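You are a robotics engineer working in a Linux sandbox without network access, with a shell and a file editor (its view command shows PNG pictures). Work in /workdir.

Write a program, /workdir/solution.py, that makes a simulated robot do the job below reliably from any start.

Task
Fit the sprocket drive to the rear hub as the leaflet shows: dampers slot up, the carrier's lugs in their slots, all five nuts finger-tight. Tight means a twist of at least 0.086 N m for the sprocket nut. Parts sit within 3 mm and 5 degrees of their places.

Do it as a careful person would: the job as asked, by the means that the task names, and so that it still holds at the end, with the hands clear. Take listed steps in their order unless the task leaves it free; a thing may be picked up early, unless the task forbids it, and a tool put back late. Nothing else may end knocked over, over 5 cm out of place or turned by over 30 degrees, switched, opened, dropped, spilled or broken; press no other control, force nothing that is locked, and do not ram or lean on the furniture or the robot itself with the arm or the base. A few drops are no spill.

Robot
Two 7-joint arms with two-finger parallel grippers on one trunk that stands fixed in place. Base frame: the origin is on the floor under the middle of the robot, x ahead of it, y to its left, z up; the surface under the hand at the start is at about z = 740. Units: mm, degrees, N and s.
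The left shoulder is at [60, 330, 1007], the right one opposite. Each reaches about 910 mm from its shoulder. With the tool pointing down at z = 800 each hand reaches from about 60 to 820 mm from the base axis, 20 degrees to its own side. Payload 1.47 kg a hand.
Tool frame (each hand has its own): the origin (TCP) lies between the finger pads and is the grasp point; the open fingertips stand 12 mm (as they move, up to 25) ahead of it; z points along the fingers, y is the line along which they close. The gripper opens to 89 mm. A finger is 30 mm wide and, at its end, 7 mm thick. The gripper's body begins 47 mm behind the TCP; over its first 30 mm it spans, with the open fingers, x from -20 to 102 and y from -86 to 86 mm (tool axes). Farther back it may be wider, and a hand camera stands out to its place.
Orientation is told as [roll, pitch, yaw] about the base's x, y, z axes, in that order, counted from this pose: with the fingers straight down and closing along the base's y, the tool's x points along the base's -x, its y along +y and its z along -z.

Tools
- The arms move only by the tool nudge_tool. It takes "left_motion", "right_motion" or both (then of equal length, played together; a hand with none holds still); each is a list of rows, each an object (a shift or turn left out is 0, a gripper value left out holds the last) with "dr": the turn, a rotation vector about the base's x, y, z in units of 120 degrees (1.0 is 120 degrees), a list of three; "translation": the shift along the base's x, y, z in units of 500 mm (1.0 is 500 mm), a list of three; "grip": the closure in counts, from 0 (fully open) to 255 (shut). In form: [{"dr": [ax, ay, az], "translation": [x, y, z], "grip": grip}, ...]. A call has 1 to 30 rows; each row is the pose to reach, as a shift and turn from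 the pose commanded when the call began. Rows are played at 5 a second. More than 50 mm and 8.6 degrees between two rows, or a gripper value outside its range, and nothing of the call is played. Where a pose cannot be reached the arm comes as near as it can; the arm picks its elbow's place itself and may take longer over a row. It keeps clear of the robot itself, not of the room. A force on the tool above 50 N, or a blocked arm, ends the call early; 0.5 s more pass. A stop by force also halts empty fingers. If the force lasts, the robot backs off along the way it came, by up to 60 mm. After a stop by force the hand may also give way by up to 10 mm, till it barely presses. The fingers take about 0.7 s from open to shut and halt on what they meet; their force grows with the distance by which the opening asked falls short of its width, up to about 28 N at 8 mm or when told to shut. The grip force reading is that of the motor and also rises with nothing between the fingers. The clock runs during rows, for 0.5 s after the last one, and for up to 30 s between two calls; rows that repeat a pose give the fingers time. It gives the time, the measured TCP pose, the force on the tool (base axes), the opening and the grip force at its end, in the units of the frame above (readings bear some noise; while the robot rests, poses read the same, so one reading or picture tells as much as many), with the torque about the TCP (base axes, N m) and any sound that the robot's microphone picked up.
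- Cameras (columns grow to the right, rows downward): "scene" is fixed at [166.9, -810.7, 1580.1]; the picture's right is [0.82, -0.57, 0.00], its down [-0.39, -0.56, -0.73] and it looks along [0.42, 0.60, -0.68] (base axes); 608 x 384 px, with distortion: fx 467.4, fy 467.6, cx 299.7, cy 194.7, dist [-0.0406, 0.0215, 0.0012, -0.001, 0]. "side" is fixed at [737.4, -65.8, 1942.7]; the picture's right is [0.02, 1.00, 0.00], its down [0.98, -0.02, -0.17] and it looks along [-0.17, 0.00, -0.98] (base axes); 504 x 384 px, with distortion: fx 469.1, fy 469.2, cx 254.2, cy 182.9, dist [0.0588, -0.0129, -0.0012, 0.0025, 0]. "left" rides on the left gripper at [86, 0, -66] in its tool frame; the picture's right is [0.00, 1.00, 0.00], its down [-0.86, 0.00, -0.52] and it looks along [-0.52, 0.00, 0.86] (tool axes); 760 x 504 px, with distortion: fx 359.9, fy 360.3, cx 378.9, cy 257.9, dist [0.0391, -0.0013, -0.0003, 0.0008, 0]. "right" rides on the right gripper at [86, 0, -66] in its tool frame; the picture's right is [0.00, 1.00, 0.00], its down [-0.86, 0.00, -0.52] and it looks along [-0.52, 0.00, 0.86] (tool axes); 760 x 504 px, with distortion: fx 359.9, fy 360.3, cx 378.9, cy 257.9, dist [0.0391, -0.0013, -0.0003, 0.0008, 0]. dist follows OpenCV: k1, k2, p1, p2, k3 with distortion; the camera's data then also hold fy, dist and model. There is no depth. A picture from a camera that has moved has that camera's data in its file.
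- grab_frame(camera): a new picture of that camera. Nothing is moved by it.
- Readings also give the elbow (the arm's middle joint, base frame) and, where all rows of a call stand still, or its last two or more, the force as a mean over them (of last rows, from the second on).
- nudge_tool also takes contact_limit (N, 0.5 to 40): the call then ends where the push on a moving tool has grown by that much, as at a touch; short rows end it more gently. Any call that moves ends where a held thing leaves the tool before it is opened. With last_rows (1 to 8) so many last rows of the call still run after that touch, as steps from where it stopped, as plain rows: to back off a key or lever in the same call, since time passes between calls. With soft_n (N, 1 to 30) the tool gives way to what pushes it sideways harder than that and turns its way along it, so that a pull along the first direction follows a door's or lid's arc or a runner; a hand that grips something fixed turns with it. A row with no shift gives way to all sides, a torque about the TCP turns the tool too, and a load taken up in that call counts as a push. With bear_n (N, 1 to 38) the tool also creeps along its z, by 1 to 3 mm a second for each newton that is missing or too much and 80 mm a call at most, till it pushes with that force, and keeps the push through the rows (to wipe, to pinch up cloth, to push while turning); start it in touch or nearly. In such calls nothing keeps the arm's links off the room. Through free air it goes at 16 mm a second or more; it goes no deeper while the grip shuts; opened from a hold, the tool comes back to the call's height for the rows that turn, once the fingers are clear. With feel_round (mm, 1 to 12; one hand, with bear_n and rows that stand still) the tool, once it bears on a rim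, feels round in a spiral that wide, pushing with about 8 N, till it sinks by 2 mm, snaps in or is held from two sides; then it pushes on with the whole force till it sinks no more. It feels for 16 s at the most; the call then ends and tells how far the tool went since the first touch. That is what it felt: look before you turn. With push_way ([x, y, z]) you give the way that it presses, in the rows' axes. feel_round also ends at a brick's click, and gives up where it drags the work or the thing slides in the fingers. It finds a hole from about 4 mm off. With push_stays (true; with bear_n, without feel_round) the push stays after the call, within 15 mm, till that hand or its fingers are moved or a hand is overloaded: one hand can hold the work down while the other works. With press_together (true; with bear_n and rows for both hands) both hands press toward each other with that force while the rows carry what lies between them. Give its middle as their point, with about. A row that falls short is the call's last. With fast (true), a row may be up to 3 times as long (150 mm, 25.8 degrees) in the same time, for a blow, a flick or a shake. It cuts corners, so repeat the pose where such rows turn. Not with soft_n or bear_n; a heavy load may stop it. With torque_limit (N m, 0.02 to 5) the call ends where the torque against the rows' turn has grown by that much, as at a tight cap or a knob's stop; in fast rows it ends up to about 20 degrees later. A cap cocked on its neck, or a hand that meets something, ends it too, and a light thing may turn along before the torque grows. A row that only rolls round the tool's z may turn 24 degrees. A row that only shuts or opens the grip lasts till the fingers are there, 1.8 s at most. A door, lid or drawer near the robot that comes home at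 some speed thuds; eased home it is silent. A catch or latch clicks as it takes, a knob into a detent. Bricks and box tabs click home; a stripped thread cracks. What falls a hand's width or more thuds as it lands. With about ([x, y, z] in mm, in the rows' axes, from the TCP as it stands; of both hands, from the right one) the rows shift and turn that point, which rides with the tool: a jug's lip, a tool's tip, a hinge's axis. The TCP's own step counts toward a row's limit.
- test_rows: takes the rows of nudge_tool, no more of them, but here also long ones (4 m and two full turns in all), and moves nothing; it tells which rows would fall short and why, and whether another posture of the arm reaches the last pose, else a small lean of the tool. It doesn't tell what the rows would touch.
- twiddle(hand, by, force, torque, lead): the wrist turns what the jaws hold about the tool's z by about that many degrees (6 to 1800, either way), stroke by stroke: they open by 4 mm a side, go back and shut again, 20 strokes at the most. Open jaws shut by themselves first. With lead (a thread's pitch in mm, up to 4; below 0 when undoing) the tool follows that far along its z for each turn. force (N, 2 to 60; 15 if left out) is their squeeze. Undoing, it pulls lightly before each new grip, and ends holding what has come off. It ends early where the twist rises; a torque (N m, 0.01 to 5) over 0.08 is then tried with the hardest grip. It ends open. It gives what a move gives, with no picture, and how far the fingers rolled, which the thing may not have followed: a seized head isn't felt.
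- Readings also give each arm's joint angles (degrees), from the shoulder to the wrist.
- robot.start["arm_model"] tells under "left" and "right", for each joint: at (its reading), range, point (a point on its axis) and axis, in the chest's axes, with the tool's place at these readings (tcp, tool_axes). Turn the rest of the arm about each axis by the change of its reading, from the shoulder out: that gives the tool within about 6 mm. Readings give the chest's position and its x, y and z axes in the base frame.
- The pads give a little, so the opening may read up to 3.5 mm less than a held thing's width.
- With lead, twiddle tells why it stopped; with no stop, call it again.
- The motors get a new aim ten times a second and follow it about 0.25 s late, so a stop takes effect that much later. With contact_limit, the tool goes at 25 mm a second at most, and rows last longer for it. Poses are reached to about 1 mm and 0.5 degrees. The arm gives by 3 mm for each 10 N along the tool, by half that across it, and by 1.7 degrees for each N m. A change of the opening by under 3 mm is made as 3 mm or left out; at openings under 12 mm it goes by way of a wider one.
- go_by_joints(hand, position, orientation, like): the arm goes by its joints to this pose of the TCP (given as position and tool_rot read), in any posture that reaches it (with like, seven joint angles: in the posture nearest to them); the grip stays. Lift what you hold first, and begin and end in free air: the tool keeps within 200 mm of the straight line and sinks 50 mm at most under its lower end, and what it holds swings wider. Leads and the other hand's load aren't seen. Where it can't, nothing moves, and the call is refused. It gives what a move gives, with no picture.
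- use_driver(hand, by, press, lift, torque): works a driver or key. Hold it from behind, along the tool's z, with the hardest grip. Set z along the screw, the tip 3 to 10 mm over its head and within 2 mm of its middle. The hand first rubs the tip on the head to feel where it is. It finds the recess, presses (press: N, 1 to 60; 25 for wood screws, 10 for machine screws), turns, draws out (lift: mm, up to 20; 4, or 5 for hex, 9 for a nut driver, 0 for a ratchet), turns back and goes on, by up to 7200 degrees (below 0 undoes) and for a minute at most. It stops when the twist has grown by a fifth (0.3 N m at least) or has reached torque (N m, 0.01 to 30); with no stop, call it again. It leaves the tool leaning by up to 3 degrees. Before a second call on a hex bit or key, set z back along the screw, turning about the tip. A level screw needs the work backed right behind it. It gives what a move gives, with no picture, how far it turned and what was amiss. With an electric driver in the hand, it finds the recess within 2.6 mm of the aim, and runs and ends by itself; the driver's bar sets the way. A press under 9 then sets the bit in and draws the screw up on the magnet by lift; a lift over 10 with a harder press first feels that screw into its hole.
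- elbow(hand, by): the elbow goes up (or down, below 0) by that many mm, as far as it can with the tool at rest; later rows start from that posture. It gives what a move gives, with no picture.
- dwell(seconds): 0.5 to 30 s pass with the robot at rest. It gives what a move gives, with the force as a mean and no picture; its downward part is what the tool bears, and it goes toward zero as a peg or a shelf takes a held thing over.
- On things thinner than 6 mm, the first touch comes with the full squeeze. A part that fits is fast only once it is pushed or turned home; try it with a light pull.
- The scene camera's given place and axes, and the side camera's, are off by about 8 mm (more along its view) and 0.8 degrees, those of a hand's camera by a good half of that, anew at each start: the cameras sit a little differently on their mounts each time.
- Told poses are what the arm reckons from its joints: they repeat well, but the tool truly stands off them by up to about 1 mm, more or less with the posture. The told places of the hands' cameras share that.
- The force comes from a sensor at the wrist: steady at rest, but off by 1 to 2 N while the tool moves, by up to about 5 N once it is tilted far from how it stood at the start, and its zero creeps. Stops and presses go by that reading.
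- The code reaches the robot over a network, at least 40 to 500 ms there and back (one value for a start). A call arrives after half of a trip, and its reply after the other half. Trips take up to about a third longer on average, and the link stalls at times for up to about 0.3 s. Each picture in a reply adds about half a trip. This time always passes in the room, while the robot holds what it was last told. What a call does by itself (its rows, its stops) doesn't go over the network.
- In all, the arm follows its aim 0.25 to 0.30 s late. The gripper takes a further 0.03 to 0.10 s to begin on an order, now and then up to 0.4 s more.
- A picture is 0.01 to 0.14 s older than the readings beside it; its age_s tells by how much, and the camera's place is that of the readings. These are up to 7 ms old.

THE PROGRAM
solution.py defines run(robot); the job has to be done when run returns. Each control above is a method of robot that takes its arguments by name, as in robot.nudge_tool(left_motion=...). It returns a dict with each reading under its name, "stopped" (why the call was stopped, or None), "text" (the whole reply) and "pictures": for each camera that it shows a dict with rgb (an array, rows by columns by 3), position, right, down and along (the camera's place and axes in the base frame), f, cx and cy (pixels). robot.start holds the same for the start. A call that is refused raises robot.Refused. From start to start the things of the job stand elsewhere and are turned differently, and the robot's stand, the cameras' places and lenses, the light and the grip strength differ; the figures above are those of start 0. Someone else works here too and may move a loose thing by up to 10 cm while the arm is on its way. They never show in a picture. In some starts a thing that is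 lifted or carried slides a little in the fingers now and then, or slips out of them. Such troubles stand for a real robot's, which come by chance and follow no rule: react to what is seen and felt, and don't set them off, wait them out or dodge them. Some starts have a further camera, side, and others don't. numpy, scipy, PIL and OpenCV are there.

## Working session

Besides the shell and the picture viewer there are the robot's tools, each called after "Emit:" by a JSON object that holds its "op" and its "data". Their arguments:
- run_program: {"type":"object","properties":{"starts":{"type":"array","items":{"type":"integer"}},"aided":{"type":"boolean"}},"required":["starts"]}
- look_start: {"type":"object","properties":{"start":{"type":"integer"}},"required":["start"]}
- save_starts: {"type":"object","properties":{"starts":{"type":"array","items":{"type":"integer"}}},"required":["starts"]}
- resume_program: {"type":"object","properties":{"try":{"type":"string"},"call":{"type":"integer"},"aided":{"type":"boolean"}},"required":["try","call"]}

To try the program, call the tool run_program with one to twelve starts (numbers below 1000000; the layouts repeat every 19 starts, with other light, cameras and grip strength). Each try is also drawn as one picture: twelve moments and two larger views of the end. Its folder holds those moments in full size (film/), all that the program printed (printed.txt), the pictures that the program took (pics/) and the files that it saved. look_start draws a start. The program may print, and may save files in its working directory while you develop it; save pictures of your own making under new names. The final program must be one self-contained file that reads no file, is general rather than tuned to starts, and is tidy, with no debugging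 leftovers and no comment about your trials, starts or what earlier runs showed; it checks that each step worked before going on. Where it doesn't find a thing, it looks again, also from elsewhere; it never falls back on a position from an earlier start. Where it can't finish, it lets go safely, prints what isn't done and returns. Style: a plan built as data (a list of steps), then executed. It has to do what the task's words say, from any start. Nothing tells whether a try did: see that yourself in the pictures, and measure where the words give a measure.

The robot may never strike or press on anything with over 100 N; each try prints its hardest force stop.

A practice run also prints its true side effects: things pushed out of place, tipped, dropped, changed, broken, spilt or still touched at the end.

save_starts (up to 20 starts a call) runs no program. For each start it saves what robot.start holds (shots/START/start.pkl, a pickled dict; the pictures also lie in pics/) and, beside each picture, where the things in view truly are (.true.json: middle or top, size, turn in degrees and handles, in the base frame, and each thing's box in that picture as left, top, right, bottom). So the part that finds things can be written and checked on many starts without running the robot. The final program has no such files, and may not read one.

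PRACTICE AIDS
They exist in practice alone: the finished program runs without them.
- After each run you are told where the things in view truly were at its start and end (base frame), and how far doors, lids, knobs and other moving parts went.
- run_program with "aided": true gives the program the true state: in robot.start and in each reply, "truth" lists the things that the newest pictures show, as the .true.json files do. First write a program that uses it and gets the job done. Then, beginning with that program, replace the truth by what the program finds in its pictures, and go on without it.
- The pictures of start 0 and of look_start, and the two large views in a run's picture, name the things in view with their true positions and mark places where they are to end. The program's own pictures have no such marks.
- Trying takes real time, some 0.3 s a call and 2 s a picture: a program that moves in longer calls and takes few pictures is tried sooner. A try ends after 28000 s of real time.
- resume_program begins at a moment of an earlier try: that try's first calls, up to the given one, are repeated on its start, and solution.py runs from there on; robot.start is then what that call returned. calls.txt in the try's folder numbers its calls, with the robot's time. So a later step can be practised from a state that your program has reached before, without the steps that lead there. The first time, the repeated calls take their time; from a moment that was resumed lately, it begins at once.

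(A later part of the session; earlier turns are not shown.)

```bash
cd /workdir && cat src/f_arms.py src/g_bench.py
```

```text
# ---------------------------------------------------------------- arms

WIDE_OPEN = 89.0
TRAVEL_Z = 985.0
FULL_STRETCH = 719.0
WRIST_LENGTH = 258.0
HARDEST_PUSH = 42.0
POSTURE = [-85, 45, 70, 115, -45, 70, 0]


class Setback(Exception):
    """A step did not go as planned."""


class Loss(Setback):
    """A part is no longer where it was held or put."""

    def __init__(self, part):
        super().__init__(f"the {part.kind.name} got away")
        self.part = part


class Arm:
    """One arm: its readings, its commanded pose, its moves, its camera and the part that it holds."""

    def __init__(self, robot, name, readings):
        self.robot, self.name, self.readings = robot, name, readings
        self.side = 1 if name == "left" else -1
        self.shoulder = np.array(readings["chest position"]) + [60.0, 330.0 * self.side, 0.0]
        self.mount = pose([86.5, 0, -65.5], axes=turn([0, -31.1, 0]) @ turn([0, 0, 90]))
        self.bias = np.zeros(3)     # what makes both arms agree on the hub's place
        self.aim = self.tool
        self.held = None            # a Part whose frame is given in the tool's
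        self.grasp = None
        self.parked = False

    def read(self, what):
        return np.array(self.readings[f"{self.name}_{what}"], float)

    @property
    def tool(self):
        axes = Rotation.from_euler("xyz", self.read("tool_rot"), degrees=True).as_matrix()
        return pose(self.read("position") + self.bias, axes=axes @ FINGERS_DOWN)

    @property
    def opening(self):
        return float(self.read("opening"))

    def call(self, control, **arguments):
        reply = getattr(self.robot, control)(**arguments)
        self.readings.update(reply)
        self.parked = False
        return reply

    def look(self):
        picture = self.robot.grab_frame(camera=self.name)["pictures"][self.name]
        return View(picture, self.mount, self.tool, self.opening)

    def heading(self, point):
        way = point[:2] - self.shoulder[:2]
        return math.degrees(math.atan2(way[1], way[0]))

    def spin(self, tool, near=160.0):
        """The tool's yaw against the line from the shoulder: about the last joint's angle plus 180."""
        return near + wrap(self.side * (yaw_and_lean(tool)[0] - self.heading(tool[:3, 3])) - near)

    def upright(self, point, spin):
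        return hand_pose(point, self.heading(point) + self.side * spin)

    def wrist(self, tool):
        """The wrist's place, counted from the shoulder."""
        return apply(tool, -WRIST_LENGTH * UP) - self.shoulder

    def within_reach(self, tool):
        """The pose, drawn level toward the shoulder if it lies beyond the arm's stretch."""
        wrist = self.wrist(tool)
        share = math.sqrt(max(FULL_STRETCH ** 2 - wrist[2] ** 2, 1.0)) / length(wrist[:2])
        return moved(tool, np.r_[wrist[:2] * min(share - 1, 0), 0])

    def way(self, goals, step=40.0, swing=8.0):
        """Poses from the commanded one through the goals, turning the way that the wrist allows."""
        def state(tool, spin):
            return np.r_[tool[:3, 3], self.heading(tool[:3, 3]) + self.side * spin, yaw_and_lean(tool)[1]]

        spin = self.spin(self.aim, self.read("joint angles")[6] + 160)
        here, poses = state(self.aim, spin), []
        for goal in goals:
            close = self.spin(goal, spin)
            spin = close if abs(close - spin) < 20 else self.spin(goal)
            change = state(goal, spin) - here
            count = max(1, math.ceil(max(length(change[:3]) / step, length(change[3:]) / swing)))
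            for k in range(1, count + 1):
                at = here + change * k / count
                poses.append(self.within_reach(hand_pose(at[:3], at[3], at[4:])))
            here = here + change
        return poses

    def rows(self, poses):
        rows, rotation = [], ORIGIN
        for goal in poses:
            short = turn_between(self.aim, goal)
            rotation = min(short, short * (1 - 360 / max(length(short), 1e-6)), key=lambda r: length(r - rotation))
            rows.append({"translation": (offset(self.aim, goal)[:3] / 500).tolist(), "dr": (rotation / 120).tolist()})
        return rows

    def play(self, poses, opening=None, **options):
        """Plays the poses as rows; gives the reason if the robot stopped them."""
        poses, restarts = list(poses), 0
        while poses:
            count = next((i for i, p in enumerate(poses[:30]) if length(turn_between(self.aim, p)) > 170), 30)
            rows = self.rows(poses[:count])
            if opening is not None:
                rows[0]["grip"] = int(np.clip(round((WIDE_OPEN - opening) / 0.3515), 0, 255)) if opening else 255
            stopped = self.call("nudge_tool", **{f"{self.name}_motion": rows}, **options)["stopped"]
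            self.aim = self.tool if stopped else poses[:count][-1]
            if stopped:
                if self.held or restarts > 1 or "left the tool" not in stopped:
                    return stopped
                restarts += 1
                count = int(np.argmin([length(offset(self.aim, p)) for p in poses[:count]]))
            del poses[:count]
        return None

    def check_hold(self):
        if self.held and abs(self.opening - self.grasp.width) > 7:
            held, self.held = self.held, None
            raise Loss(Part(held.kind, self.tool @ held.frame))

    def go(self, *goals, step=40.0, opening=None):
        """Moves through free air and comes to rest at the last goal."""
        way = self.way(goals, step)
        stopped = self.play(way + 2 * way[-1:], opening)
        error = offset(self.aim, self.tool)
        share = 1.0 if length(error) > 1.1 else 0.25
        self.aim = moved(self.aim, share * error[:3], share * error[3:])
        self.check_hold()
        if stopped or length(error) > 10:
            raise Setback(f"the {self.name} hand did not arrive: {stopped or 'out of reach'}")

    def travel(self, goal, opening=None):
        """Goes up and across, to end over the goal."""
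        ends = [at_height(end, max(end[2, 3], TRAVEL_Z)) for end in (self.aim, goal)]
        if opening is not None and self.aim[2, 3] < TRAVEL_Z - 30:
            self.go(ends[0])
        self.go(*ends, step=28 if self.held else 42, opening=opening)

    def park(self):
        """Takes the hand out of the other's way, and the arm into a posture far from its joints' ends."""
        if not self.parked:
            place = np.array([400.0, 560.0 * self.side, 1100.0])
            self.play(self.way([at_height(self.aim, max(self.aim[2, 3], TRAVEL_Z)), hand_pose(place, 180)]))
            self.call("go_by_joints", hand=self.name, position=place.tolist(), orientation=[0, 0, 180], like=POSTURE)
            self.aim, self.parked = self.tool, True

    def can_follow(self, *goals):
        """Whether the arm, from its present posture, reaches each goal from above."""
        overs = [at_height(goal, TRAVEL_Z) for goal in goals]
        way = self.way([stop for over, goal in zip(overs, goals) for stop in (over, goal, over)][:-1], 250, 45)
        return "fall short" not in self.robot.test_rows(**{f"{self.name}_motion": self.rows(way)})["text"]

    def touch(self, goal, limit, step=3.0):
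        """Sinks to the goal; true if the hand met something on the way."""
        stopped = self.play(self.way([goal], step), contact_limit=limit)
        if stopped and apart(goal, self.tool) < 1.5:
            self.aim = at_height(goal, self.tool[2, 3])
        self.check_hold()
        return bool(stopped)

    def load(self):
        return np.r_[self.read("force"), self.read("moment")]

    def press(self, unloaded, force, z, hardest=HARDEST_PUSH):
        """Pushes down, giving way sideways, and harder while the tool is above z; true if it got there."""
        stalls = 0
        for _ in range(40):
            push = self.load() - unloaded
            stalls = stalls + 1 if push[2] > hardest - 3 else 0
            if stalls > 3 or (self.tool[2, 3] < z and push[2] > force):
                break
            sink = min(3.0, 0.5 * (hardest - push[2]))
            if self.play([moved(self.aim, [0.2 * push[0], 0.2 * push[1], -sink], np.clip(2 * push[3:], -1, 1))]):
                break
        reached = self.tool
        self.play(self.way([reached], step=3))
        return reached[2, 3] < z

    def grip(self, opening):
        self.play([self.aim], opening)
        return self.opening

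    def let_go(self, opening, lift=45.0):
        self.held = None
        self.grip(opening)
        self.go(raised(self.aim, lift), step=10)

    def screw(self, by, lead, torque):
        """Turns what lies between the fingers; gives the reason if that stopped early."""
        stopped = self.call("twiddle", hand=self.name, by=by, lead=lead, torque=torque)["stopped"]
        self.aim = self.tool
        return stopped or ""



# ---------------------------------------------------------------- what stands where

PLATE_TOP = TABLE_Z + 12


@lru_cache
def hand_boxes(opening):
    """The hand as boxes that run backward: least and most x, half width, front, and a margin for each."""
    y, tip = opening / 2, tip_length(opening)
    return np.array([(-15.5, 15.5, y + 7.6, tip, 1.5), (-15.5, 15.5, y + 13, tip - 12.7, 1.5),     # fingers
                     (-20, 20, y + 25, -12, 4), (-20, 20, y + 40, -24, 4), (-21, 21, 70, -35, 6),  # their links
                     (-27, 27, 60, -77, 6), (-59, 40, 50, -82, 8),                                 # body
                     (0, 104, 25, -48, 4), (0, 114, 25, -62, 6)])                                  # camera


def clearance(tool, opening, points):
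    """The distance from the hand to the nearest of the points."""
    back, ahead, half_width, front, _ = hand_boxes(opening).T[:, :, None]
    x, y, z = apply(inverse(tool), points).T
    gaps = np.maximum([np.maximum(back - x, x - ahead), np.abs(y) - half_width, z - front], 0)
    to_wrist = math.sqrt((x * x + y * y + (z + WRIST_LENGTH) ** 2).min(initial=1e6)) - 85
    return min(math.sqrt((gaps ** 2).sum(axis=0).min(initial=1e4)), to_wrist)


def underside(tool, opening):
    """The highest level ground that the hand stays clear of."""
    back, ahead, half_width, front, margin = hand_boxes(opening).T
    x, y, z, height = tool[2]
    return height + (np.minimum(back * x, ahead * x) - half_width * abs(y) + front * z - margin).min()


def within(points, frame, distance):
    return points[np.linalg.norm(points[:, :2] - frame[:2, 3], axis=1) < distance]


class Bench:
    """The hub with what is mounted on it, the loose parts, and whatever else the hands must miss."""

    def __init__(self, hub, views):
        self.mounted, self.loose = [Part(HUB, hub)], []
        self.dropped = {}       # for each kind, where one of them last fell
        self.update(views)
        bare = bare_table(views)
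        self.room = CELL * ndimage.distance_transform_edt(bare)
        plate = repeated(line([97, -97, PLATE_TOP], [97, 97, PLATE_TOP], 4), (0, 90, 180, 270))[:, :3]
        self.fixtures = [self.leaflet(bare), plate + hub[:3, 3] * [1, 1, 0], apply(hub, arc(HUB.radius, -68)[:, :3])]

    @property
    def hub(self):
        return self.mounted[0].frame

    def on_hub(self, kind):
        return [part for part in self.mounted if part.kind is kind]

    def lying(self, kind):
        return [part for part in self.loose if part.kind is kind]

    def lacks(self, kind):
        return len(self.on_hub(kind)) + len(self.lying(kind)) < kind.count

    def covers(self, without=None):
        return [part.cover for part in self.mounted if part.kind.big and part is not without]

    def leaflet(self, bare):
        """Points on the leaflet: the wide thing behind the hub, which leans back from its foot."""
        ahead, aside = (CELLS - self.hub[:2, 3]).transpose(2, 0, 1)
        covered = (~bare & (ahead > 120) & (np.abs(aside) < 400)).astype(np.uint8)
        covered = cv2.morphologyEx(covered, cv2.MORPH_OPEN, np.ones((9, 9), np.uint8))
        wide = cv2.morphologyEx(covered, cv2.MORPH_OPEN, np.ones((21, 131), np.uint8))
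        depth = CELL * np.cumsum(covered & cv2.dilate(wide, np.ones((51, 25), np.uint8)), axis=0)
        depth = ndimage.maximum_filter(depth, (3, 21))[::3, ::5]
        face = (depth > 0) & (depth < 140)
        return np.c_[CELLS[::3, ::5][face], TABLE_Z + 2 * depth[face]]

    def update(self, views, kinds=LOOSE_KINDS, hints=()):
        """Brings the loose parts up to date wherever the views show them; hints are further clues."""
        for kind in kinds:
            wanted, dropped = kind.count - len(self.on_hub(kind)), kind in self.dropped
            if not wanted:
                continue
            rest = [part for part in self.loose if part.kind is not kind]
            others = self.mounted + rest
            shown = [part for part in self.lying(kind) if any(exposure(view, part, others) for view in views)]
            hidden = [part for part in self.lying(kind) if part not in shown]
            found = find(kind, [part.clue for part in shown], views, others, len(shown), dropped)
            if len(found) + len(hidden) < wanted:
                clues = [*blobs(views, kind, dropped), *hints]
                found += find(kind, clues, views, others + found + hidden, wanted - len(found + hidden), dropped)
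            self.loose = rest + found + hidden

    def hiding_places(self, kind, seats):
        """Clues to where a fallen part may lie other than on the bare table."""
        rests, fall = [kind.tipped(tilt) for tilt in kind.tilts], self.dropped.get(kind, self.hub)
        heights, leans = (range(-16, 25, 8), []) if kind.big else ((0, 10, 20), [kind.tipped(25), kind.tipped(-25)])
        stuck = [raised(rest, height) for rest in rests + leans for height in heights]
        top = [part for part in self.mounted if part.kind.big][-1]
        level = top.frame[2, 3] + max(0, top.kind.face + 1)
        rings = [(self.hub, 45, 72, level), (self.hub, 105, 30, PLATE_TOP), (self.hub, 130, 30, TABLE_Z),
                 (fall, 0, 360, TABLE_Z), (fall, 55, 60, TABLE_Z)]
        rings += [(self.hub, 85, 36, level)] if top.kind is SPROCKET else []
        spots = [at_height(pose(middle[:3, 3] + polar(radius, angle)), z)
                 for middle, radius, step, z in rings for angle in range(0, 360, step)]
        clues = [Clue(seat, 0.65, 12, stuck) for seat in seats] + [Clue(spot, 0.65, 30, rests) for spot in spots]
        return sorted(clues, key=lambda clue: apart(clue.spot, fall) + clue.span)

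    def obstacles(self, without=None, sprocket_on=False):
        parts = [part for part in self.mounted + self.loose if part is not without]
        if sprocket_on:
            parts.append(Part(SPROCKET, raised(self.hub, CARRIER_SEAT + SPROCKET_SEAT)))
        return np.vstack([*self.fixtures, *(part.outline for part in parts)])

    def is_free(self, spot, kind):
        cell = np.round((spot[:2, 3] - CELLS[0, 0]) / CELL).astype(int)
        return (self.room[tuple(cell)] > max(45, kind.radius + 15) and 170 < apart(spot, self.hub) < 450
                and all(apart(spot, part.frame) > kind.radius + part.kind.radius + 22 for part in self.loose))

    def free_spots(self, kind, near):
        """Clear places on the table, first those that lie near and in easy reach of both hands."""
        spots = [pose([460 + x, y, TABLE_Z]) for x, y in grid((180, 30), (600, 30))]
        return sorted((spot for spot in spots if self.is_free(spot, kind)),
                      key=lambda spot: length(np.abs(spot[:2, 3]) - [60, -330]) + 0.5 * apart(spot, near))


# ---------------------------------------------------------------- choosing a hand and a grasp

Move = namedtuple("Move", "cost arm part grasp goal")
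LEANS = (0, 4, -4, 8, -8, 14, -14, 22, -22, 30, -30, 37, -37, 45, -45, 52, -52)


def strain(arm, tool):
    """How awkward the pose is for the arm; infinite where it can't be taken safely."""
    wrist, spin = arm.wrist(raised(tool, 25)), arm.spin(tool)
    stretch, across = length(wrist), -arm.side * arm.heading(tool[:3, 3])
    if stretch > FULL_STRETCH - 2 or not 20 < spin < 280 or across > 68 or tool[2, 2] > -0.55:
        return math.inf
    extremes = max(0, stretch - 640, 310 - length(wrist[:2])) / 35
    return stretch / 150 + extremes ** 2 + ((spin - 150) / 90) ** 2 + max(0, across - 45) / 5


def effort(arm, frame, grasp, obstacles, least_room=2.0):
    """The strain of grasping at that pose, and more the nearer the hand comes to anything on its way down."""
    tool = frame @ grasp.tool
    cost, room = strain(arm, tool), 30.0
    if cost == math.inf or underside(tool, grasp.width) < TABLE_Z - 0.1:
        return math.inf
    lean = length(yaw_and_lean(tool)[1])
    near = within(obstacles, tool, 160 + 3 * lean)
    for lift in (0, 40, 80, 120):
        room = min(room, clearance(arm.within_reach(raised(tool, lift)), grasp.opening, near))
        if room < least_room:
            return math.inf
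    return cost + 60 / room + lean / 4


def ranked(moves):
    return sorted((move for move in moves if move.cost < math.inf), key=lambda move: move.cost)


def any_turn(frame):
    return [frame @ pose(yaw=yaw) for yaw in range(0, 360, 30)]


def any_grasps(part):
    """Grasps of a part in any pose: they lean about a nearly level line of closing, and miss its ground."""
    ground, height = part.outline[:, 2].min(), part.kind.shape.points[:, 2].max()
    for yaws, x, width, opening in part.kind.pinches:
        sides, tip = line([x, 0, 0], [x, 0, height], 1.0)[:, :3], tip_length(width)
        for yaw in yaws:
            middle = hand_pose([x, 0, height / 2], yaw)
            down = -(part.frame @ middle)[2, :3]
            plumb = math.degrees(math.atan2(down[0], down[2]))
            for lean in LEANS if abs(down[1]) < 0.5 else ():
                leaning = middle @ pose(axes=turn([0, plumb + lean, 0]))
                for aside, depth in itertools.product((0, 4, -4, 8, -8), (-1.5, 1, 3.5, 6)):
                    tool = leaning @ pose([aside, 0, depth - tip])
                    across, _, along = apply(inverse(tool), sides).T
                    held = np.sum((np.abs(across) < 13.5) & (along < tip - 1.5))
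                    if held >= 4 and underside(part.frame @ tool, width) > ground:
                        yield Grasp(tool, width, opening, 50 / held + abs(aside) / 8)


def pickups(arms, part, options, obstacles, least_room=2.0):
    """The ways to take the part, still without a goal."""
    return ranked(Move(grasp.cost + effort(arm, part.frame, grasp, obstacles, least_room), arm, part, grasp, None)
                  for grasp in options for arm in arms)


def direct_moves(arms, part, seats, obstacles, least_room):
    """The best few ways for one hand to bring the part to one of the seats."""
    def onward(move):
        return ranked(move._replace(cost=move.cost + strain(move.arm, seat @ move.grasp.tool), goal=seat)
                      for seat in seats)[:1]

    options = part.kind.grasps if tilt_of(part.frame) < (30 if part.kind.big else 8) else ()
    return ranked(move for pickup in pickups(arms, part, options, obstacles, least_room) for move in onward(pickup))[:3]


def landings(part):
    """(cost, pose) of the ways to set the part down; from a slight tilt it settles by itself."""
    kind = part.kind
    if tilt_of(part.frame) < 10:
        return [(0, pose())]
    return [(45 * rank + abs(tip) / 2, kind.tipped(tilt + tip)) for rank, tilt in enumerate(kind.tilts)
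            for tip in ((0, 12, -12) if tilt else (0, 15, -15, 30, -30, 40, -40))]


def relay_moves(arms, part, seats, bench):
    """Ways to put the part elsewhere on the table, so that it is easier to take or stands more upright."""
    kind, obstacles, tried = part.kind, bench.obstacles(part), []
    later, spots = bench.obstacles(part, sprocket_on=kind.round), bench.free_spots(kind, part.frame)

    def with_landing(move, cost, landing):
        drop = max(0.0, -underside(landing @ move.grasp.tool, move.grasp.width))
        steep = (landing @ move.grasp.tool)[2, 2] < -0.55
        return move._replace(cost=move.cost + cost + 4 * drop if drop < 12 and steep else math.inf,
                             goal=raised(landing, drop))

    @lru_cache(maxsize=None)
    def onward(index, yaw):
        moves = direct_moves(arms, Part(kind, spots[index] @ pose(yaw=yaw)), seats, later, least_room=12)
        return moves[0].cost if moves else math.inf

    def to_spot(move, index):
        for yaw in range(0, 360, 30):
            goal = spots[index] @ pose(yaw=yaw) @ move.goal
            cost = effort(move.arm, goal, move.grasp, obstacles)
            if cost < math.inf:
                crowd = len(within(obstacles, goal, 130)) ** 0.5
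                yield move._replace(cost=cost + (crowd if tilt_of(goal) > 45 else onward(index, yaw % kind.period)),
                                    goal=goal)

    ways = itertools.product(pickups(arms, part, kind.grasps if kind.big else any_grasps(part), obstacles),
                             landings(part))
    for move in ranked(with_landing(move, *landing) for move, landing in ways):
        if not any(move.arm is other.arm and length(turn_between(move.grasp.tool, other.grasp.tool)) < 20
                   and length(turn_between(move.goal, other.goal)) < 20 for other in tried):
            tried.append(move)
            goals = (ranked(to_spot(move, index))[:1] for index in range(len(spots)))
            yield from ranked(itertools.islice(itertools.chain.from_iterable(goals), 15))[:6:5]
        if len(tried) >= 12:
            return
```

```bash
cd /workdir && cat src/h_steps.py src/i_plan.py; cat dev/logwrap.py mk.sh st.sh lc.sh
```

```text
# ---------------------------------------------------------------- the steps of the job

class Fitter:
    """Does the steps; each checks its own result and raises Setback if it has to be done again."""

    def __init__(self, robot):
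        readings = dict(robot.start)
        self.arms = [Arm(robot, name, readings) for name in HANDS]
        self.bench = None
        self.surveys = 0

    def use(self, arm):
        for other in self.arms:
            if other is not arm:
                other.park()
        self.arm = arm
        return arm

    # ---- looking

    def survey(self):
        """Views of the whole table with both hands, from other places each time."""
        shift = (0, 110, -90)[self.surveys % 3]
        self.surveys += 1
        views = []
        for arm in self.arms:
            self.use(arm).park()
            for x, y, lean in ((360, 480, 0), (500, 480, 15), (600, 480, 25), (600, 150, 25), (500, 150, 15),
                               (360, 150, 0)):
                arm.travel(hand_pose([x, arm.side * (y + shift), 1100], 180, [0, -lean, 0]), WIDE_OPEN)
                views.append(arm.look())
        return views

    def views_of_hub(self, hub, spins=(70, 230)):
        arm, views = self.arm, []
        for spin in sorted(spins, reverse=bool(arm.spin(arm.aim) > 150)):
            arm.travel(arm.upright(hub[:3, 3], spin), WIDE_OPEN)
            views.append(arm.look())
        return views

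    def take_stock(self):
        views = self.survey()
        for arm in self.arms:
            mount_roughly([view for view in views if view.mount is arm.mount][1:5])
        found = find(HUB, views, [], 1)
        if not found:
            raise Setback("the hub is not to be seen")
        hubs = []
        for arm in reversed(self.arms):
            self.use(arm)
            hub, fit = mount_exactly(self.views_of_hub(found[0].frame, (40, 115, 190, 265)), found[0].frame)
            if fit < 0.45:
                raise Setback(f"the {arm.name} camera does not show the hub where it was expected")
            hubs.append(hub)
        self.arm.bias += (hubs[0][:3, 3] - hubs[1][:3, 3]) * [1, 1, 0]
        self.arm.aim = self.arm.tool
        self.bench = Bench(hubs[0], views)

    def measure(self, part, views, spread=(2, 2, 2, 1, 1, 2)):
        """Fits a part on the hub anew."""
        covers = [other.cover for other in self.bench.mounted if other is not part and other.kind is not DAMPER]
        part.frame, part.fit = refine(part.kind.shape, part.frame, views, spread, covers, (7, 5, 4, 3, 2.5, 2.5))
        return part

    def check_seat(self, part, seat, views):
        self.measure(part, views)
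        if part.fit < 0.4 or length(part.frame[:3, 3] - seat[:3, 3]) > 2.2 or tilt_of(part.frame) > 4:
            raise Setback(f"the {part.kind.name} does not sit in its place")

    # ---- taking and putting down

    def pick(self, choose):
        """Takes a part as choose() advises, after a look from above; gives the move, or None if there is none."""
        for attempt in range(6):
            move = choose()
            if move is None:
                return None
            arm, tool = self.use(move.arm), move.part.frame @ move.grasp.tool
            confirmed = attempt > 0 and apart(arm.aim, tool) < 60
            if not confirmed and not arm.can_follow(tool, move.goal @ move.grasp.tool):
                arm.park()
            arm.travel(tool, WIDE_OPEN)
            if confirmed and self.take(move):
                return move
            self.bench.update([arm.look()])
        raise Setback("no part stayed where it was seen")

    def take(self, move):
        arm, part, grasp = move.arm, move.part, move.grasp
        arm.grip(grasp.opening)
        arm.go(raised(part.frame @ grasp.tool, 35))
        covers = [other.cover for other in self.bench.mounted if other.kind.big]
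        frame, fit = refine(part.kind.shape, part.frame, [arm.look()], LYING, covers, (8, 6, 4, 3, 2.5, 2.5))
        if fit < 0.4 or arm.touch(frame @ grasp.tool, limit=6, step=5):
            arm.travel(arm.aim, WIDE_OPEN)
            return False
        if abs(arm.grip(0) - grasp.width) > 3.5:
            arm.let_go(grasp.opening)
            raise Setback(f"the fingers did not close on the {part.kind.name}")
        in_hand = inverse(grasp.tool)
        in_hand[[0, 2], 3] = (inverse(arm.tool) @ frame)[[0, 2], 3]
        arm.held, arm.grasp = Part(part.kind, in_hand), grasp
        self.bench.loose.remove(part)
        arm.go(raised(arm.aim, 20), step=5)
        return True

    def put_down(self, spot):
        arm, kind = self.arm, self.arm.held.kind
        arm.touch(raised(self.hover(spot, 15), -4), limit=4)
        self.bench.loose.append(Part(kind, spot))
        arm.let_go(arm.grasp.opening)

    def fetch(self, kind, seats):
        """Gets a part of this kind into a hand that reaches one of the seats; gives that seat."""
        def choose():
            bench = self.bench
            parts = sorted(bench.lying(kind), key=lambda part: apart(part.frame, self.arm.aim))
            moves = itertools.chain((direct_move(self.arms, part, seats, bench.obstacles(part), room)
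                                     for room in (10, 4) for part in parts),
                                    (relay_move(self.arms, part, seats, bench) for part in parts))
            return next(filter(None, moves), None)

        for _ in range(3):
            move = self.pick(choose)
            if move is None:
                self.bench.update(self.survey())
            elif any(move.goal is seat for seat in seats):
                return move.goal
            else:
                self.put_down(move.goal)
        raise Setback(f"no {kind.name} was found that a hand can take")

    def carry(self, goal):
        """Takes the held part to the tool's goal, no higher than it must, so that a slip does little harm."""
        arm, held, hub, obstacles = self.arm, self.arm.held, self.bench.hub, self.bench.obstacles()

        def clear_height(tool):
            near = obstacles[np.linalg.norm(obstacles[:, :2] - tool[:2, 3], axis=1) < 260]
            rim = outline(Part(held.kind, tool @ held.frame))
            under = near[np.linalg.norm(near[:, :2] - rim[:, :2].mean(axis=0), axis=1) < held.kind.radius + 20]
            tool = raised(tool, under[:, 2].max(initial=TABLE_Z + 18) + 12 - held.lowest(tool))
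            while tool[2, 3] < TRAVEL_Z and clearance(arm.within_reach(tool), arm.grasp.width, near) < 12:
                tool = raised(tool, 10)
            return tool[2, 3]

        level = at_height(goal, arm.aim[2, 3])
        share = min(1.0, 230 / max(apart(arm.aim, goal), 1.0)) if apart(goal, hub) < HUB.radius else 0.0
        turned = moved(level, share * (arm.aim[:3, 3] - level[:3, 3]))
        turned = moved(turned, rotation=(arm.heading(turned[:3, 3]) - arm.heading(goal[:3, 3])) * UP)
        way = [arm.aim, *arm.way([turned, level], step=28, swing=7.9)]
        heights = ndimage.maximum_filter1d([clear_height(tool) for tool in way], 3)
        heights = np.minimum(np.maximum.accumulate(heights), np.maximum.accumulate(heights[::-1])[::-1])
        arm.go(*map(at_height, way, heights), goal, step=30)

    def hover(self, seat, height):
        """Brings the held part over its seat and looks how it lies in the hand; gives the tool's pose at the seat."""
        arm, held = self.arm, self.arm.held
        self.carry(raised(seat, height) @ inverse(held.frame))
        refine(held.kind.shape, held.frame, [arm.look().in_hand()], (4, 0.3, 0, 0.3, 4, 1), (), (9, 7, 5, 4, 3, 2.5))
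        tool = seat @ inverse(held.frame)
        arm.go(raised(tool, height - 3), step=3)
        return tool

    # ---- the assembly

    def make_room(self):
        """Moves away the small parts that the hands could not get at under the mounted sprocket."""
        bench, seats = self.bench, any_turn(raised(self.bench.hub, 20))

        def choose():
            for part in bench.lying(COLLAR) + bench.lying(NUT):
                if apart(part.frame, bench.hub) < 220:
                    later = bench.obstacles(part, sprocket_on=True)
                    if not direct_move(self.arms, part, seats, later[later[:, 2] > TABLE_Z + 45], least_room=10):
                        move = relay_move(self.arms, part, seats, bench)
                        if move:
                            return move
            return None

        for _ in range(NUT.count + COLLAR.count):
            move = self.pick(choose)
            if move is None:
                return
            self.put_down(move.goal)

    def set_damper(self):
        pockets = [self.bench.hub @ pose(yaw=36 + yaw) @ pose([POCKET_RADIUS, 0, DAMPER_SEAT]) for yaw in FIFTHS]
        filled = [part.frame for part in self.bench.on_hub(DAMPER)]
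        seat = self.fetch(DAMPER, [pocket for pocket in pockets if all(apart(pocket, full) > 20 for full in filled)])
        arm = self.arm
        tool = self.hover(seat, 32)
        arm.touch(raised(tool, 8), limit=18)
        if arm.tool[2, 3] > tool[2, 3] + 19:
            raise Setback("the damper does not enter its pocket")
        self.bench.mounted.append(Part(DAMPER, seat))
        arm.let_go(38, lift=52)

    def press_damper(self):
        arm, seat = self.arm, self.bench.on_hub(DAMPER)[-1].frame
        tool = min((seat @ grasp.tool for grasp in grasps((0, 180), 22, 19, 19)), key=lambda tool: strain(arm, tool))
        arm.go(raised(tool, 55), raised(tool, 22), opening=19)
        unloaded = arm.load()
        arm.touch(tool, limit=6, step=5)
        home = arm.press(unloaded, 24, tool[2, 3] + 1.5)
        arm.go(raised(tool, 45), step=15)
        if not home:
            raise Setback("the damper stands proud of its pocket")

    def set_carrier(self):
        seat = self.fetch(CARRIER, [self.bench.hub @ pose([0, 0, CARRIER_SEAT], 36 + yaw) for yaw in FIFTHS])
        arm = self.arm
        tool = self.hover(seat, 76)
        unloaded = arm.load()
        arm.touch(tool, limit=8, step=5)
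        if not arm.press(unloaded, 14, tool[2, 3] + 1.0):
            raise Setback("the carrier's lugs do not go into the slots")
        self.bench.mounted.append(Part(CARRIER, seat))
        arm.let_go(60)

    def check_carrier(self):
        hub = self.bench.hub
        self.check_seat(self.bench.on_hub(CARRIER)[0], raised(hub, CARRIER_SEAT), self.views_of_hub(hub))

    def on_carrier(self, height, yaw=0.0, radius=0.0):
        """An upright pose in the carrier's frame."""
        carrier = self.bench.on_hub(CARRIER)[0].frame
        return pose(carrier[:3, 3], yaw_of(carrier) + yaw) @ pose([radius, 0, height])

    def lay_sprocket(self):
        """The sprocket is carried by its inner ring, so it can only be laid on top of the boss, off centre."""
        lying = self.bench.lying(SPROCKET)
        seat = self.fetch(SPROCKET, [self.on_carrier(CARRIER_TOP, yaw) for yaw in FIFTHS])
        self.bench.fixtures += [apply(part.frame, arc(80, 0)[:, :3]) for part in lying]
        arm = self.arm
        outward = (seat @ inverse(arm.held.frame))[:2, 3] - seat[:2, 3]
        seat = moved(seat, np.r_[8 * outward / length(outward), 0])
        tool = self.hover(seat, 40)
        arm.touch(raised(tool, -3), limit=6, step=4)
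        if arm.tool[2, 3] > tool[2, 3] + 8:
            raise Setback("the sprocket met something above the carrier")
        self.bench.mounted.append(Part(SPROCKET, seat))
        arm.let_go(49)

    def seat_sprocket(self):
        arm, sprocket = self.arm, self.bench.on_hub(SPROCKET)[0]
        self.measure(sprocket, self.views_of_hub(self.bench.hub))
        seats = [self.on_carrier(SPROCKET_SEAT, yaw) for yaw in FIFTHS]
        seat = min(seats, key=lambda seat: length(turn_between(seat, sprocket.frame)))
        tools = [sprocket.frame @ grasp.tool for grasp in grasps((90, -90), -4, 21.3, 30, radius=93.7, places=FIFTHS)]
        tool = min(tools, key=lambda tool: strain(arm, tool) - apart(tool, seat))
        arm.travel(tool, 30)
        arm.go(raised(tool, 20))
        if arm.touch(tool, limit=5, step=5) or abs(arm.grip(0) - 21.3) > 3.5:
            arm.let_go(30)
            raise Setback("the fingers did not close on the sprocket's rim")
        tool = seat @ inverse(sprocket.frame) @ tool
        arm.play(arm.way([at_height(tool, arm.aim[2, 3] + 1)] * 3 + [raised(tool, -2)], step=1.0))
        arm.let_go(30)
        views = self.views_of_hub(self.bench.hub)
        sprocket.frame = search(SPROCKET.shape, seat, views, grid((4, 1), (4, 1), (10, 1)) + 8 * UP)
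        self.check_seat(sprocket, seat, views)
        self.measure(self.bench.on_hub(CARRIER)[0], views, (1, 1, 0, 0, 0, 2))

    def set_nut(self, stud):
        seat = self.fetch(NUT, any_turn(self.on_carrier(CARRIER_TOP, 36 + FIFTHS[stud], STUD_RADIUS)))
        arm = self.arm
        tool = self.hover(seat, 10)
        arm.touch(raised(tool, -8), limit=4, step=2)
        arm.held = None
        for _ in range(4):
            stopped = arm.screw(1800, THREAD_PITCH, NUT_TORQUE)
            if stopped:
                break
        sunk = tool[2, 3] - arm.tool[2, 3]
        arm.go(raised(arm.aim, 40), step=10)
        if "torque asked for" not in stopped or sunk < CARRIER_TOP - NUT_SEAT - 2.5:
            raise Setback("the nut did not run down its stud")
        nut = Part(NUT, raised(seat, NUT_SEAT - CARRIER_TOP))
        self.bench.mounted.append(nut)
        views = self.views_of_hub(self.bench.hub)
        nut.frame = search(NUT.shape, nut.frame, views, ORIGIN[None], np.arange(0, 60, 5))
        self.measure(nut, views, (1, 1, 2, 0, 0, 10))
        self.measure(self.bench.on_hub(CARRIER)[0], views, (1, 1, 0, 0, 0, 2))

    def tighten_nut(self, number):
        seat = self.bench.on_hub(NUT)[number].frame
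        move = cheapest(Move(strain(arm, seat @ grasp.tool) + 2 * (arm is not self.arm), arm, None, grasp, seat)
                        for arm in self.arms for grasp in NUT.grasps)
        arm, tool = self.use(move.arm), seat @ move.grasp.tool
        arm.travel(tool, 28)
        arm.go(raised(tool, 16))
        if arm.touch(tool, limit=5, step=4):
            raise Setback("the fingers do not go over the nut")
        stopped = arm.screw(360, THREAD_PITCH, NUT_TORQUE)
        arm.go(raised(arm.aim, 40), step=10)
        if "torque asked for" not in stopped:
            raise Setback("the nut does not come tight")

    def set_collar(self):
        seat = self.fetch(COLLAR, any_turn(at_height(self.bench.hub, self.on_carrier(CARRIER_TOP)[2, 3])))
        arm = self.arm
        tool = self.hover(seat, 33)
        unloaded = arm.load()
        arm.touch(tool, limit=5)
        if not arm.press(unloaded, 6, tool[2, 3] + 1.2, hardest=30):
            raise Setback("the collar does not slide down the axle")
        self.bench.mounted.append(Part(COLLAR, seat))
        arm.let_go(arm.grasp.opening)

    def check_collar(self):
        self.check_seat(self.bench.on_hub(COLLAR)[0], self.on_carrier(CARRIER_TOP), self.views_of_hub(self.bench.hub))

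    def stand_clear(self):
        self.arm.park()

    def recover(self):
        """Frees the working hand: what it holds goes onto the table, and it goes up."""
        arm = self.arm
        arm.play(arm.way([arm.tool, raised(arm.tool, 30)], step=4))
        if arm.held:
            kind, grasp, obstacles = arm.held.kind, arm.grasp, self.bench.obstacles()
            move = cheapest(Move(effort(arm, goal, grasp, obstacles), arm, None, grasp, goal)
                            for spot in self.bench.free_spots(kind, arm.aim)[:40:2] for goal in any_turn(spot))
            if move:
                self.put_down(move.goal)
        arm.park()


# ---------------------------------------------------------------- the plan

Step = namedtuple("Step", "words action arguments", defaults=[()])
TRIES = 4
CROSSWISE = (0, 2, 4, 1, 3)

PLAN = [
    Step("find the hub and the parts", Fitter.take_stock),
    Step("move small parts away from the hub", Fitter.make_room),
    *(step for number in range(1, 6) for step in (
        Step(f"set damper {number} into a pocket, slot up", Fitter.set_damper),
        Step(f"press damper {number} home", Fitter.press_damper))),
    Step("set the carrier's lugs into the slots", Fitter.set_carrier),
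    Step("check the carrier", Fitter.check_carrier),
    Step("lay the sprocket on the carrier", Fitter.lay_sprocket),
    Step("lower the sprocket over the studs", Fitter.seat_sprocket),
    *(Step(f"screw on nut {number + 1}", Fitter.set_nut, (stud,)) for number, stud in enumerate(CROSSWISE)),
    *(Step(f"tighten nut {number + 1}", Fitter.tighten_nut, (number,)) for number in range(5)),
    Step("slide the collar onto the axle", Fitter.set_collar),
    Step("check the collar", Fitter.check_collar),
    Step("take the hands clear", Fitter.stand_clear),
]


def attempt(robot, fitter, step):
    """Does the step once; true if it worked."""
    try:
        step.action(fitter, *step.arguments)
    except (Setback, robot.Refused) as trouble:
        print(f"Could not {step.words}: {trouble}.")
        return False
    return True


def run(robot):
    fitter = Fitter(robot)
    for index, step in enumerate(PLAN):
        for _ in range(TRIES):
            if attempt(robot, fitter, step):
                break
            any(attempt(robot, fitter, Step("free the hand", Fitter.recover)) for _ in range(TRIES))
        else:
            attempt(robot, fitter, PLAN[-1])
            print("Not done: " + "; ".join(step.words for step in PLAN[index:-1]) + ".")
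            return
    print("The sprocket drive is fitted.")

import pickle, time as _time, sys as _sys
def _r(x,n=1): return np.round(np.asarray(x,float),n).tolist()
class Logged:
    def __init__(s,r):
        s.r=r; s.start=r.start; s.Refused=r.Refused; s.last=dict(r.start); s.pics=[]; s.n=0; s.t0=_time.time(); s.h='left'
    def __getattr__(s,name):
        def f(**k):
            s.n+=1
            r=getattr(s.r,name)(**k)
            if name=='grab_frame':
                h=k['camera']; p=dict(r['pictures'][h]); p['hand']=h; p['tag']='c%d'%s.n; p['call']=s.n; p['truth']=r.get('truth')
                p['state']={a:b for a,b in s.last.items() if a not in('pictures','text','arm_model','truth')}
                p['sum']=int(p.pop('rgb').astype(int).sum()); s.pics.append(p); print('  #%d pic %d %s'%(s.n,len(s.pics)-1,h))
            elif name=='test_rows':
                if 'every row' not in r['text']: print('  #%d test'%s.n,r['text'][:160])
            else:
                s.last.update(r); h=k.get('hand') or ('left' if 'left_motion' in k else 'right' if 'right_motion' in k else s.h); s.h=h
                extra=[l for l in r['text'].split('\n') if not l.startswith(('left','right','chest','time','stops so far'))]
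                o={a:b for a,b in k.items() if 'motion' not in a and a!='hand'}
                print('  #%d'%s.n,h[0],name[:5],o or '','t',r['time'],r[h+'_position'],r[h+'_tool_rot'],'F',r[h+'_force'],'M',r[h+'_moment'],'o',r[h+'_opening'],r[h+'_finger_force'],'j',int(r[h+'_joint angles'][6]),' | '.join(extra).replace('the force on the tool changed by as much as was asked; the commanded pose now lies on the row\'s line, as far along as the tool got','touch'))
            return r
        return f
_refine=refine
def refine(shape,frame,views,*a,**k):
    T,f=_refine(shape,frame,views,*a,**k); who=_sys._getframe(1).f_code.co_name
    if who in dir(Fitter): print('  ~',who,[K.name for K in (HUB,*LOOSE_KINDS) if K.shape is shape],'p%d'%(len(_L.pics)-1),_r(T[:3,3]),round(yaw_of(T),1),'d',_r(offset(frame,T)),'fit',round(f,2))
    return T,f
_mx=mount_exactly
def mount_exactly(views,hub):
    m0=views[0].mount.copy(); T,f=_mx(views,hub); print('  ~ mount',_r(offset(m0,views[0].mount),2),'hub',_r(T[:3,3],2),round(yaw_of(T),2),'fit',round(f,2)); return T,f
_upd=Bench.update
def _update(s,views):
    old=list(s.loose); _upd(s,views)
    diff=lambda A,B:[(p.kind.name,_r(p.frame[:3,3],0),round(tilt_of(p.frame)),round(p.fit,2)) for p in A if all(apart(p.frame,q.frame)>8 or p.kind is not q.kind for q in B)]
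    if not old: print('  ~ bench',''.join(str(len(s.lying(k))) for k in LOOSE_KINDS))
    elif diff(old,s.loose) or diff(s.loose,old): print('  ~ bench p%d gone'%(len(_L.pics)-1),diff(old,s.loose),'new',diff(s.loose,old))
Bench.update=_update
_att=attempt; _states={}
def _dump(F):
    P=lambda p:p and (p.kind.name,p.frame.copy())
    b=F.bench and {k:([P(p) for p in v] if k in('mounted','loose') else v.astype(np.uint8) if k=='room' else copy.deepcopy(v)) for k,v in vars(F.bench).items()}
    return dict(call=_L.n,bench=b,arm=F.arms.index(F.arm),arms=[dict(mount=a.mount.copy(),bias=a.bias.copy(),aim=a.aim.copy(),parked=a.parked) for a in F.arms])
def attempt(robot,fitter,step):
    i=[k for k,s in enumerate(_PLAN) if s is step]
    print('STEP',i,step.words,'call',_L.n,'t',_L.last['time'])
    if i: _states.setdefault(i[0],_dump(fitter))
    return _att(robot,fitter,step)
_run=run; _PLAN=list(PLAN)
def run(robot):
    global _L
    _L=L=Logged(robot)
    try: _run(L)
    finally:
        import gzip
        pickle.dump(L.pics,open('meta.pkl','wb')); f=gzip.open('states.pkl','wb'); pickle.dump(_states,f); f.close(); print('real',round(_time.time()-L.t0),'sim',L.last['time']); print(' '*2500)
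#!/bin/sh
# mk.sh [extra files]: builds solution.py with the logging wrapper
cd /workdir; cat src/*.py "$@" dev/logwrap.py > solution.py; python3 -m py_compile solution.py; date
#!/bin/sh
# st.sh NNN : troubles in each start of a run
for d in /workdir/runs/$1_start*; do echo "== $(basename $d) $(grep '^real' $d/printed.txt)"; awk '/^  #/{n=$1} /^Could|^Not done|Error|Traceback|~ bench p/{print n, substr($0,1,'${2:-170}')}' $d/printed.txt; done
#!/bin/sh
# lc.sh NNN start from to : log between two calls
awk -v a=$3 -v b=$4 '/^  #/{n=substr($1,2)+0} n>=a&&n<=b' /workdir/runs/$1_start$2/printed.txt | sed -E "s/nudge//; s/ t [0-9.]+//; s/, /,/g; s/'contact_limit': /cl/; s/stopped in row ([0-9]+) \((left|right) hand\):/@\1/; s/; the commanded pose is now the measured one//; s/ M \[[^]]*\]/${5:+&}/; s/\[-?0\.[0-9],-?0\.[0-9],(-?[0-9.]+)\] F/\1 F/; s/  */ /g"
```

```bash
cd /workdir; cat ed.py; ls dev runs | head -80
```

```text
def rep(p,a,b):
    p='/workdir/src/'+p; s=open(p).read(); assert s.count(a)==1,(p,s.count(a),a); open(p,'w').write(s.replace(a,b))
def fn(p,name,new):
    """replace def name (function or method) by new text"""
    import ast
    p='/workdir/src/'+p; s=open(p).read(); L=s.split('\n')
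    ns=[n for n in ast.walk(ast.parse(s)) if isinstance(n,(ast.FunctionDef,ast.ClassDef)) and n.name==name]; assert len(ns)==1,(name,len(ns)); n=ns[0]
    a=min([n.lineno]+[d.lineno for d in n.decorator_list])-1
    L[a:n.end_lineno+(0 if new else 1 if n.col_offset else 2)]=new.strip('\n').split('\n') if new else []
    open(p,'w').write('\n'.join(L))
dev:
a.py
base0.py
base1.py
cam0.py
crop.py
crops.py
e1.py
e2.py
e3.py
e4.py
e5.py
e6.py
e7.py
e8.py
e9.py
ex.py
lay.py
load.py
logwrap.py
m4.pkl
models.py
mont.py
pics.py
stat.py
t1.py
t10.py
t11.py
t12.py
t13.py
t14.py
t15.py
t16.py
t17.py
t18.py
t19.py
t2.py
t3.py
t4.py
t5.py
t6.py
t7.py
t8.py
t9.py

runs:
002_start0
003_start4
004_start4
005_start4
006_start4
007_start4
008_start4
009_start4
010_start4
011_start4
012_start4
013_start0
013_start1
013_start10
013_start11
013_start12
013_start2
013_start3
013_start5
013_start6
013_start7
013_start8
013_start9
014_start1
014_start12
014_start2
014_start3
014_start5
014_start7
015_start2
016_start3
017_start20
017_start28
017_start30
```

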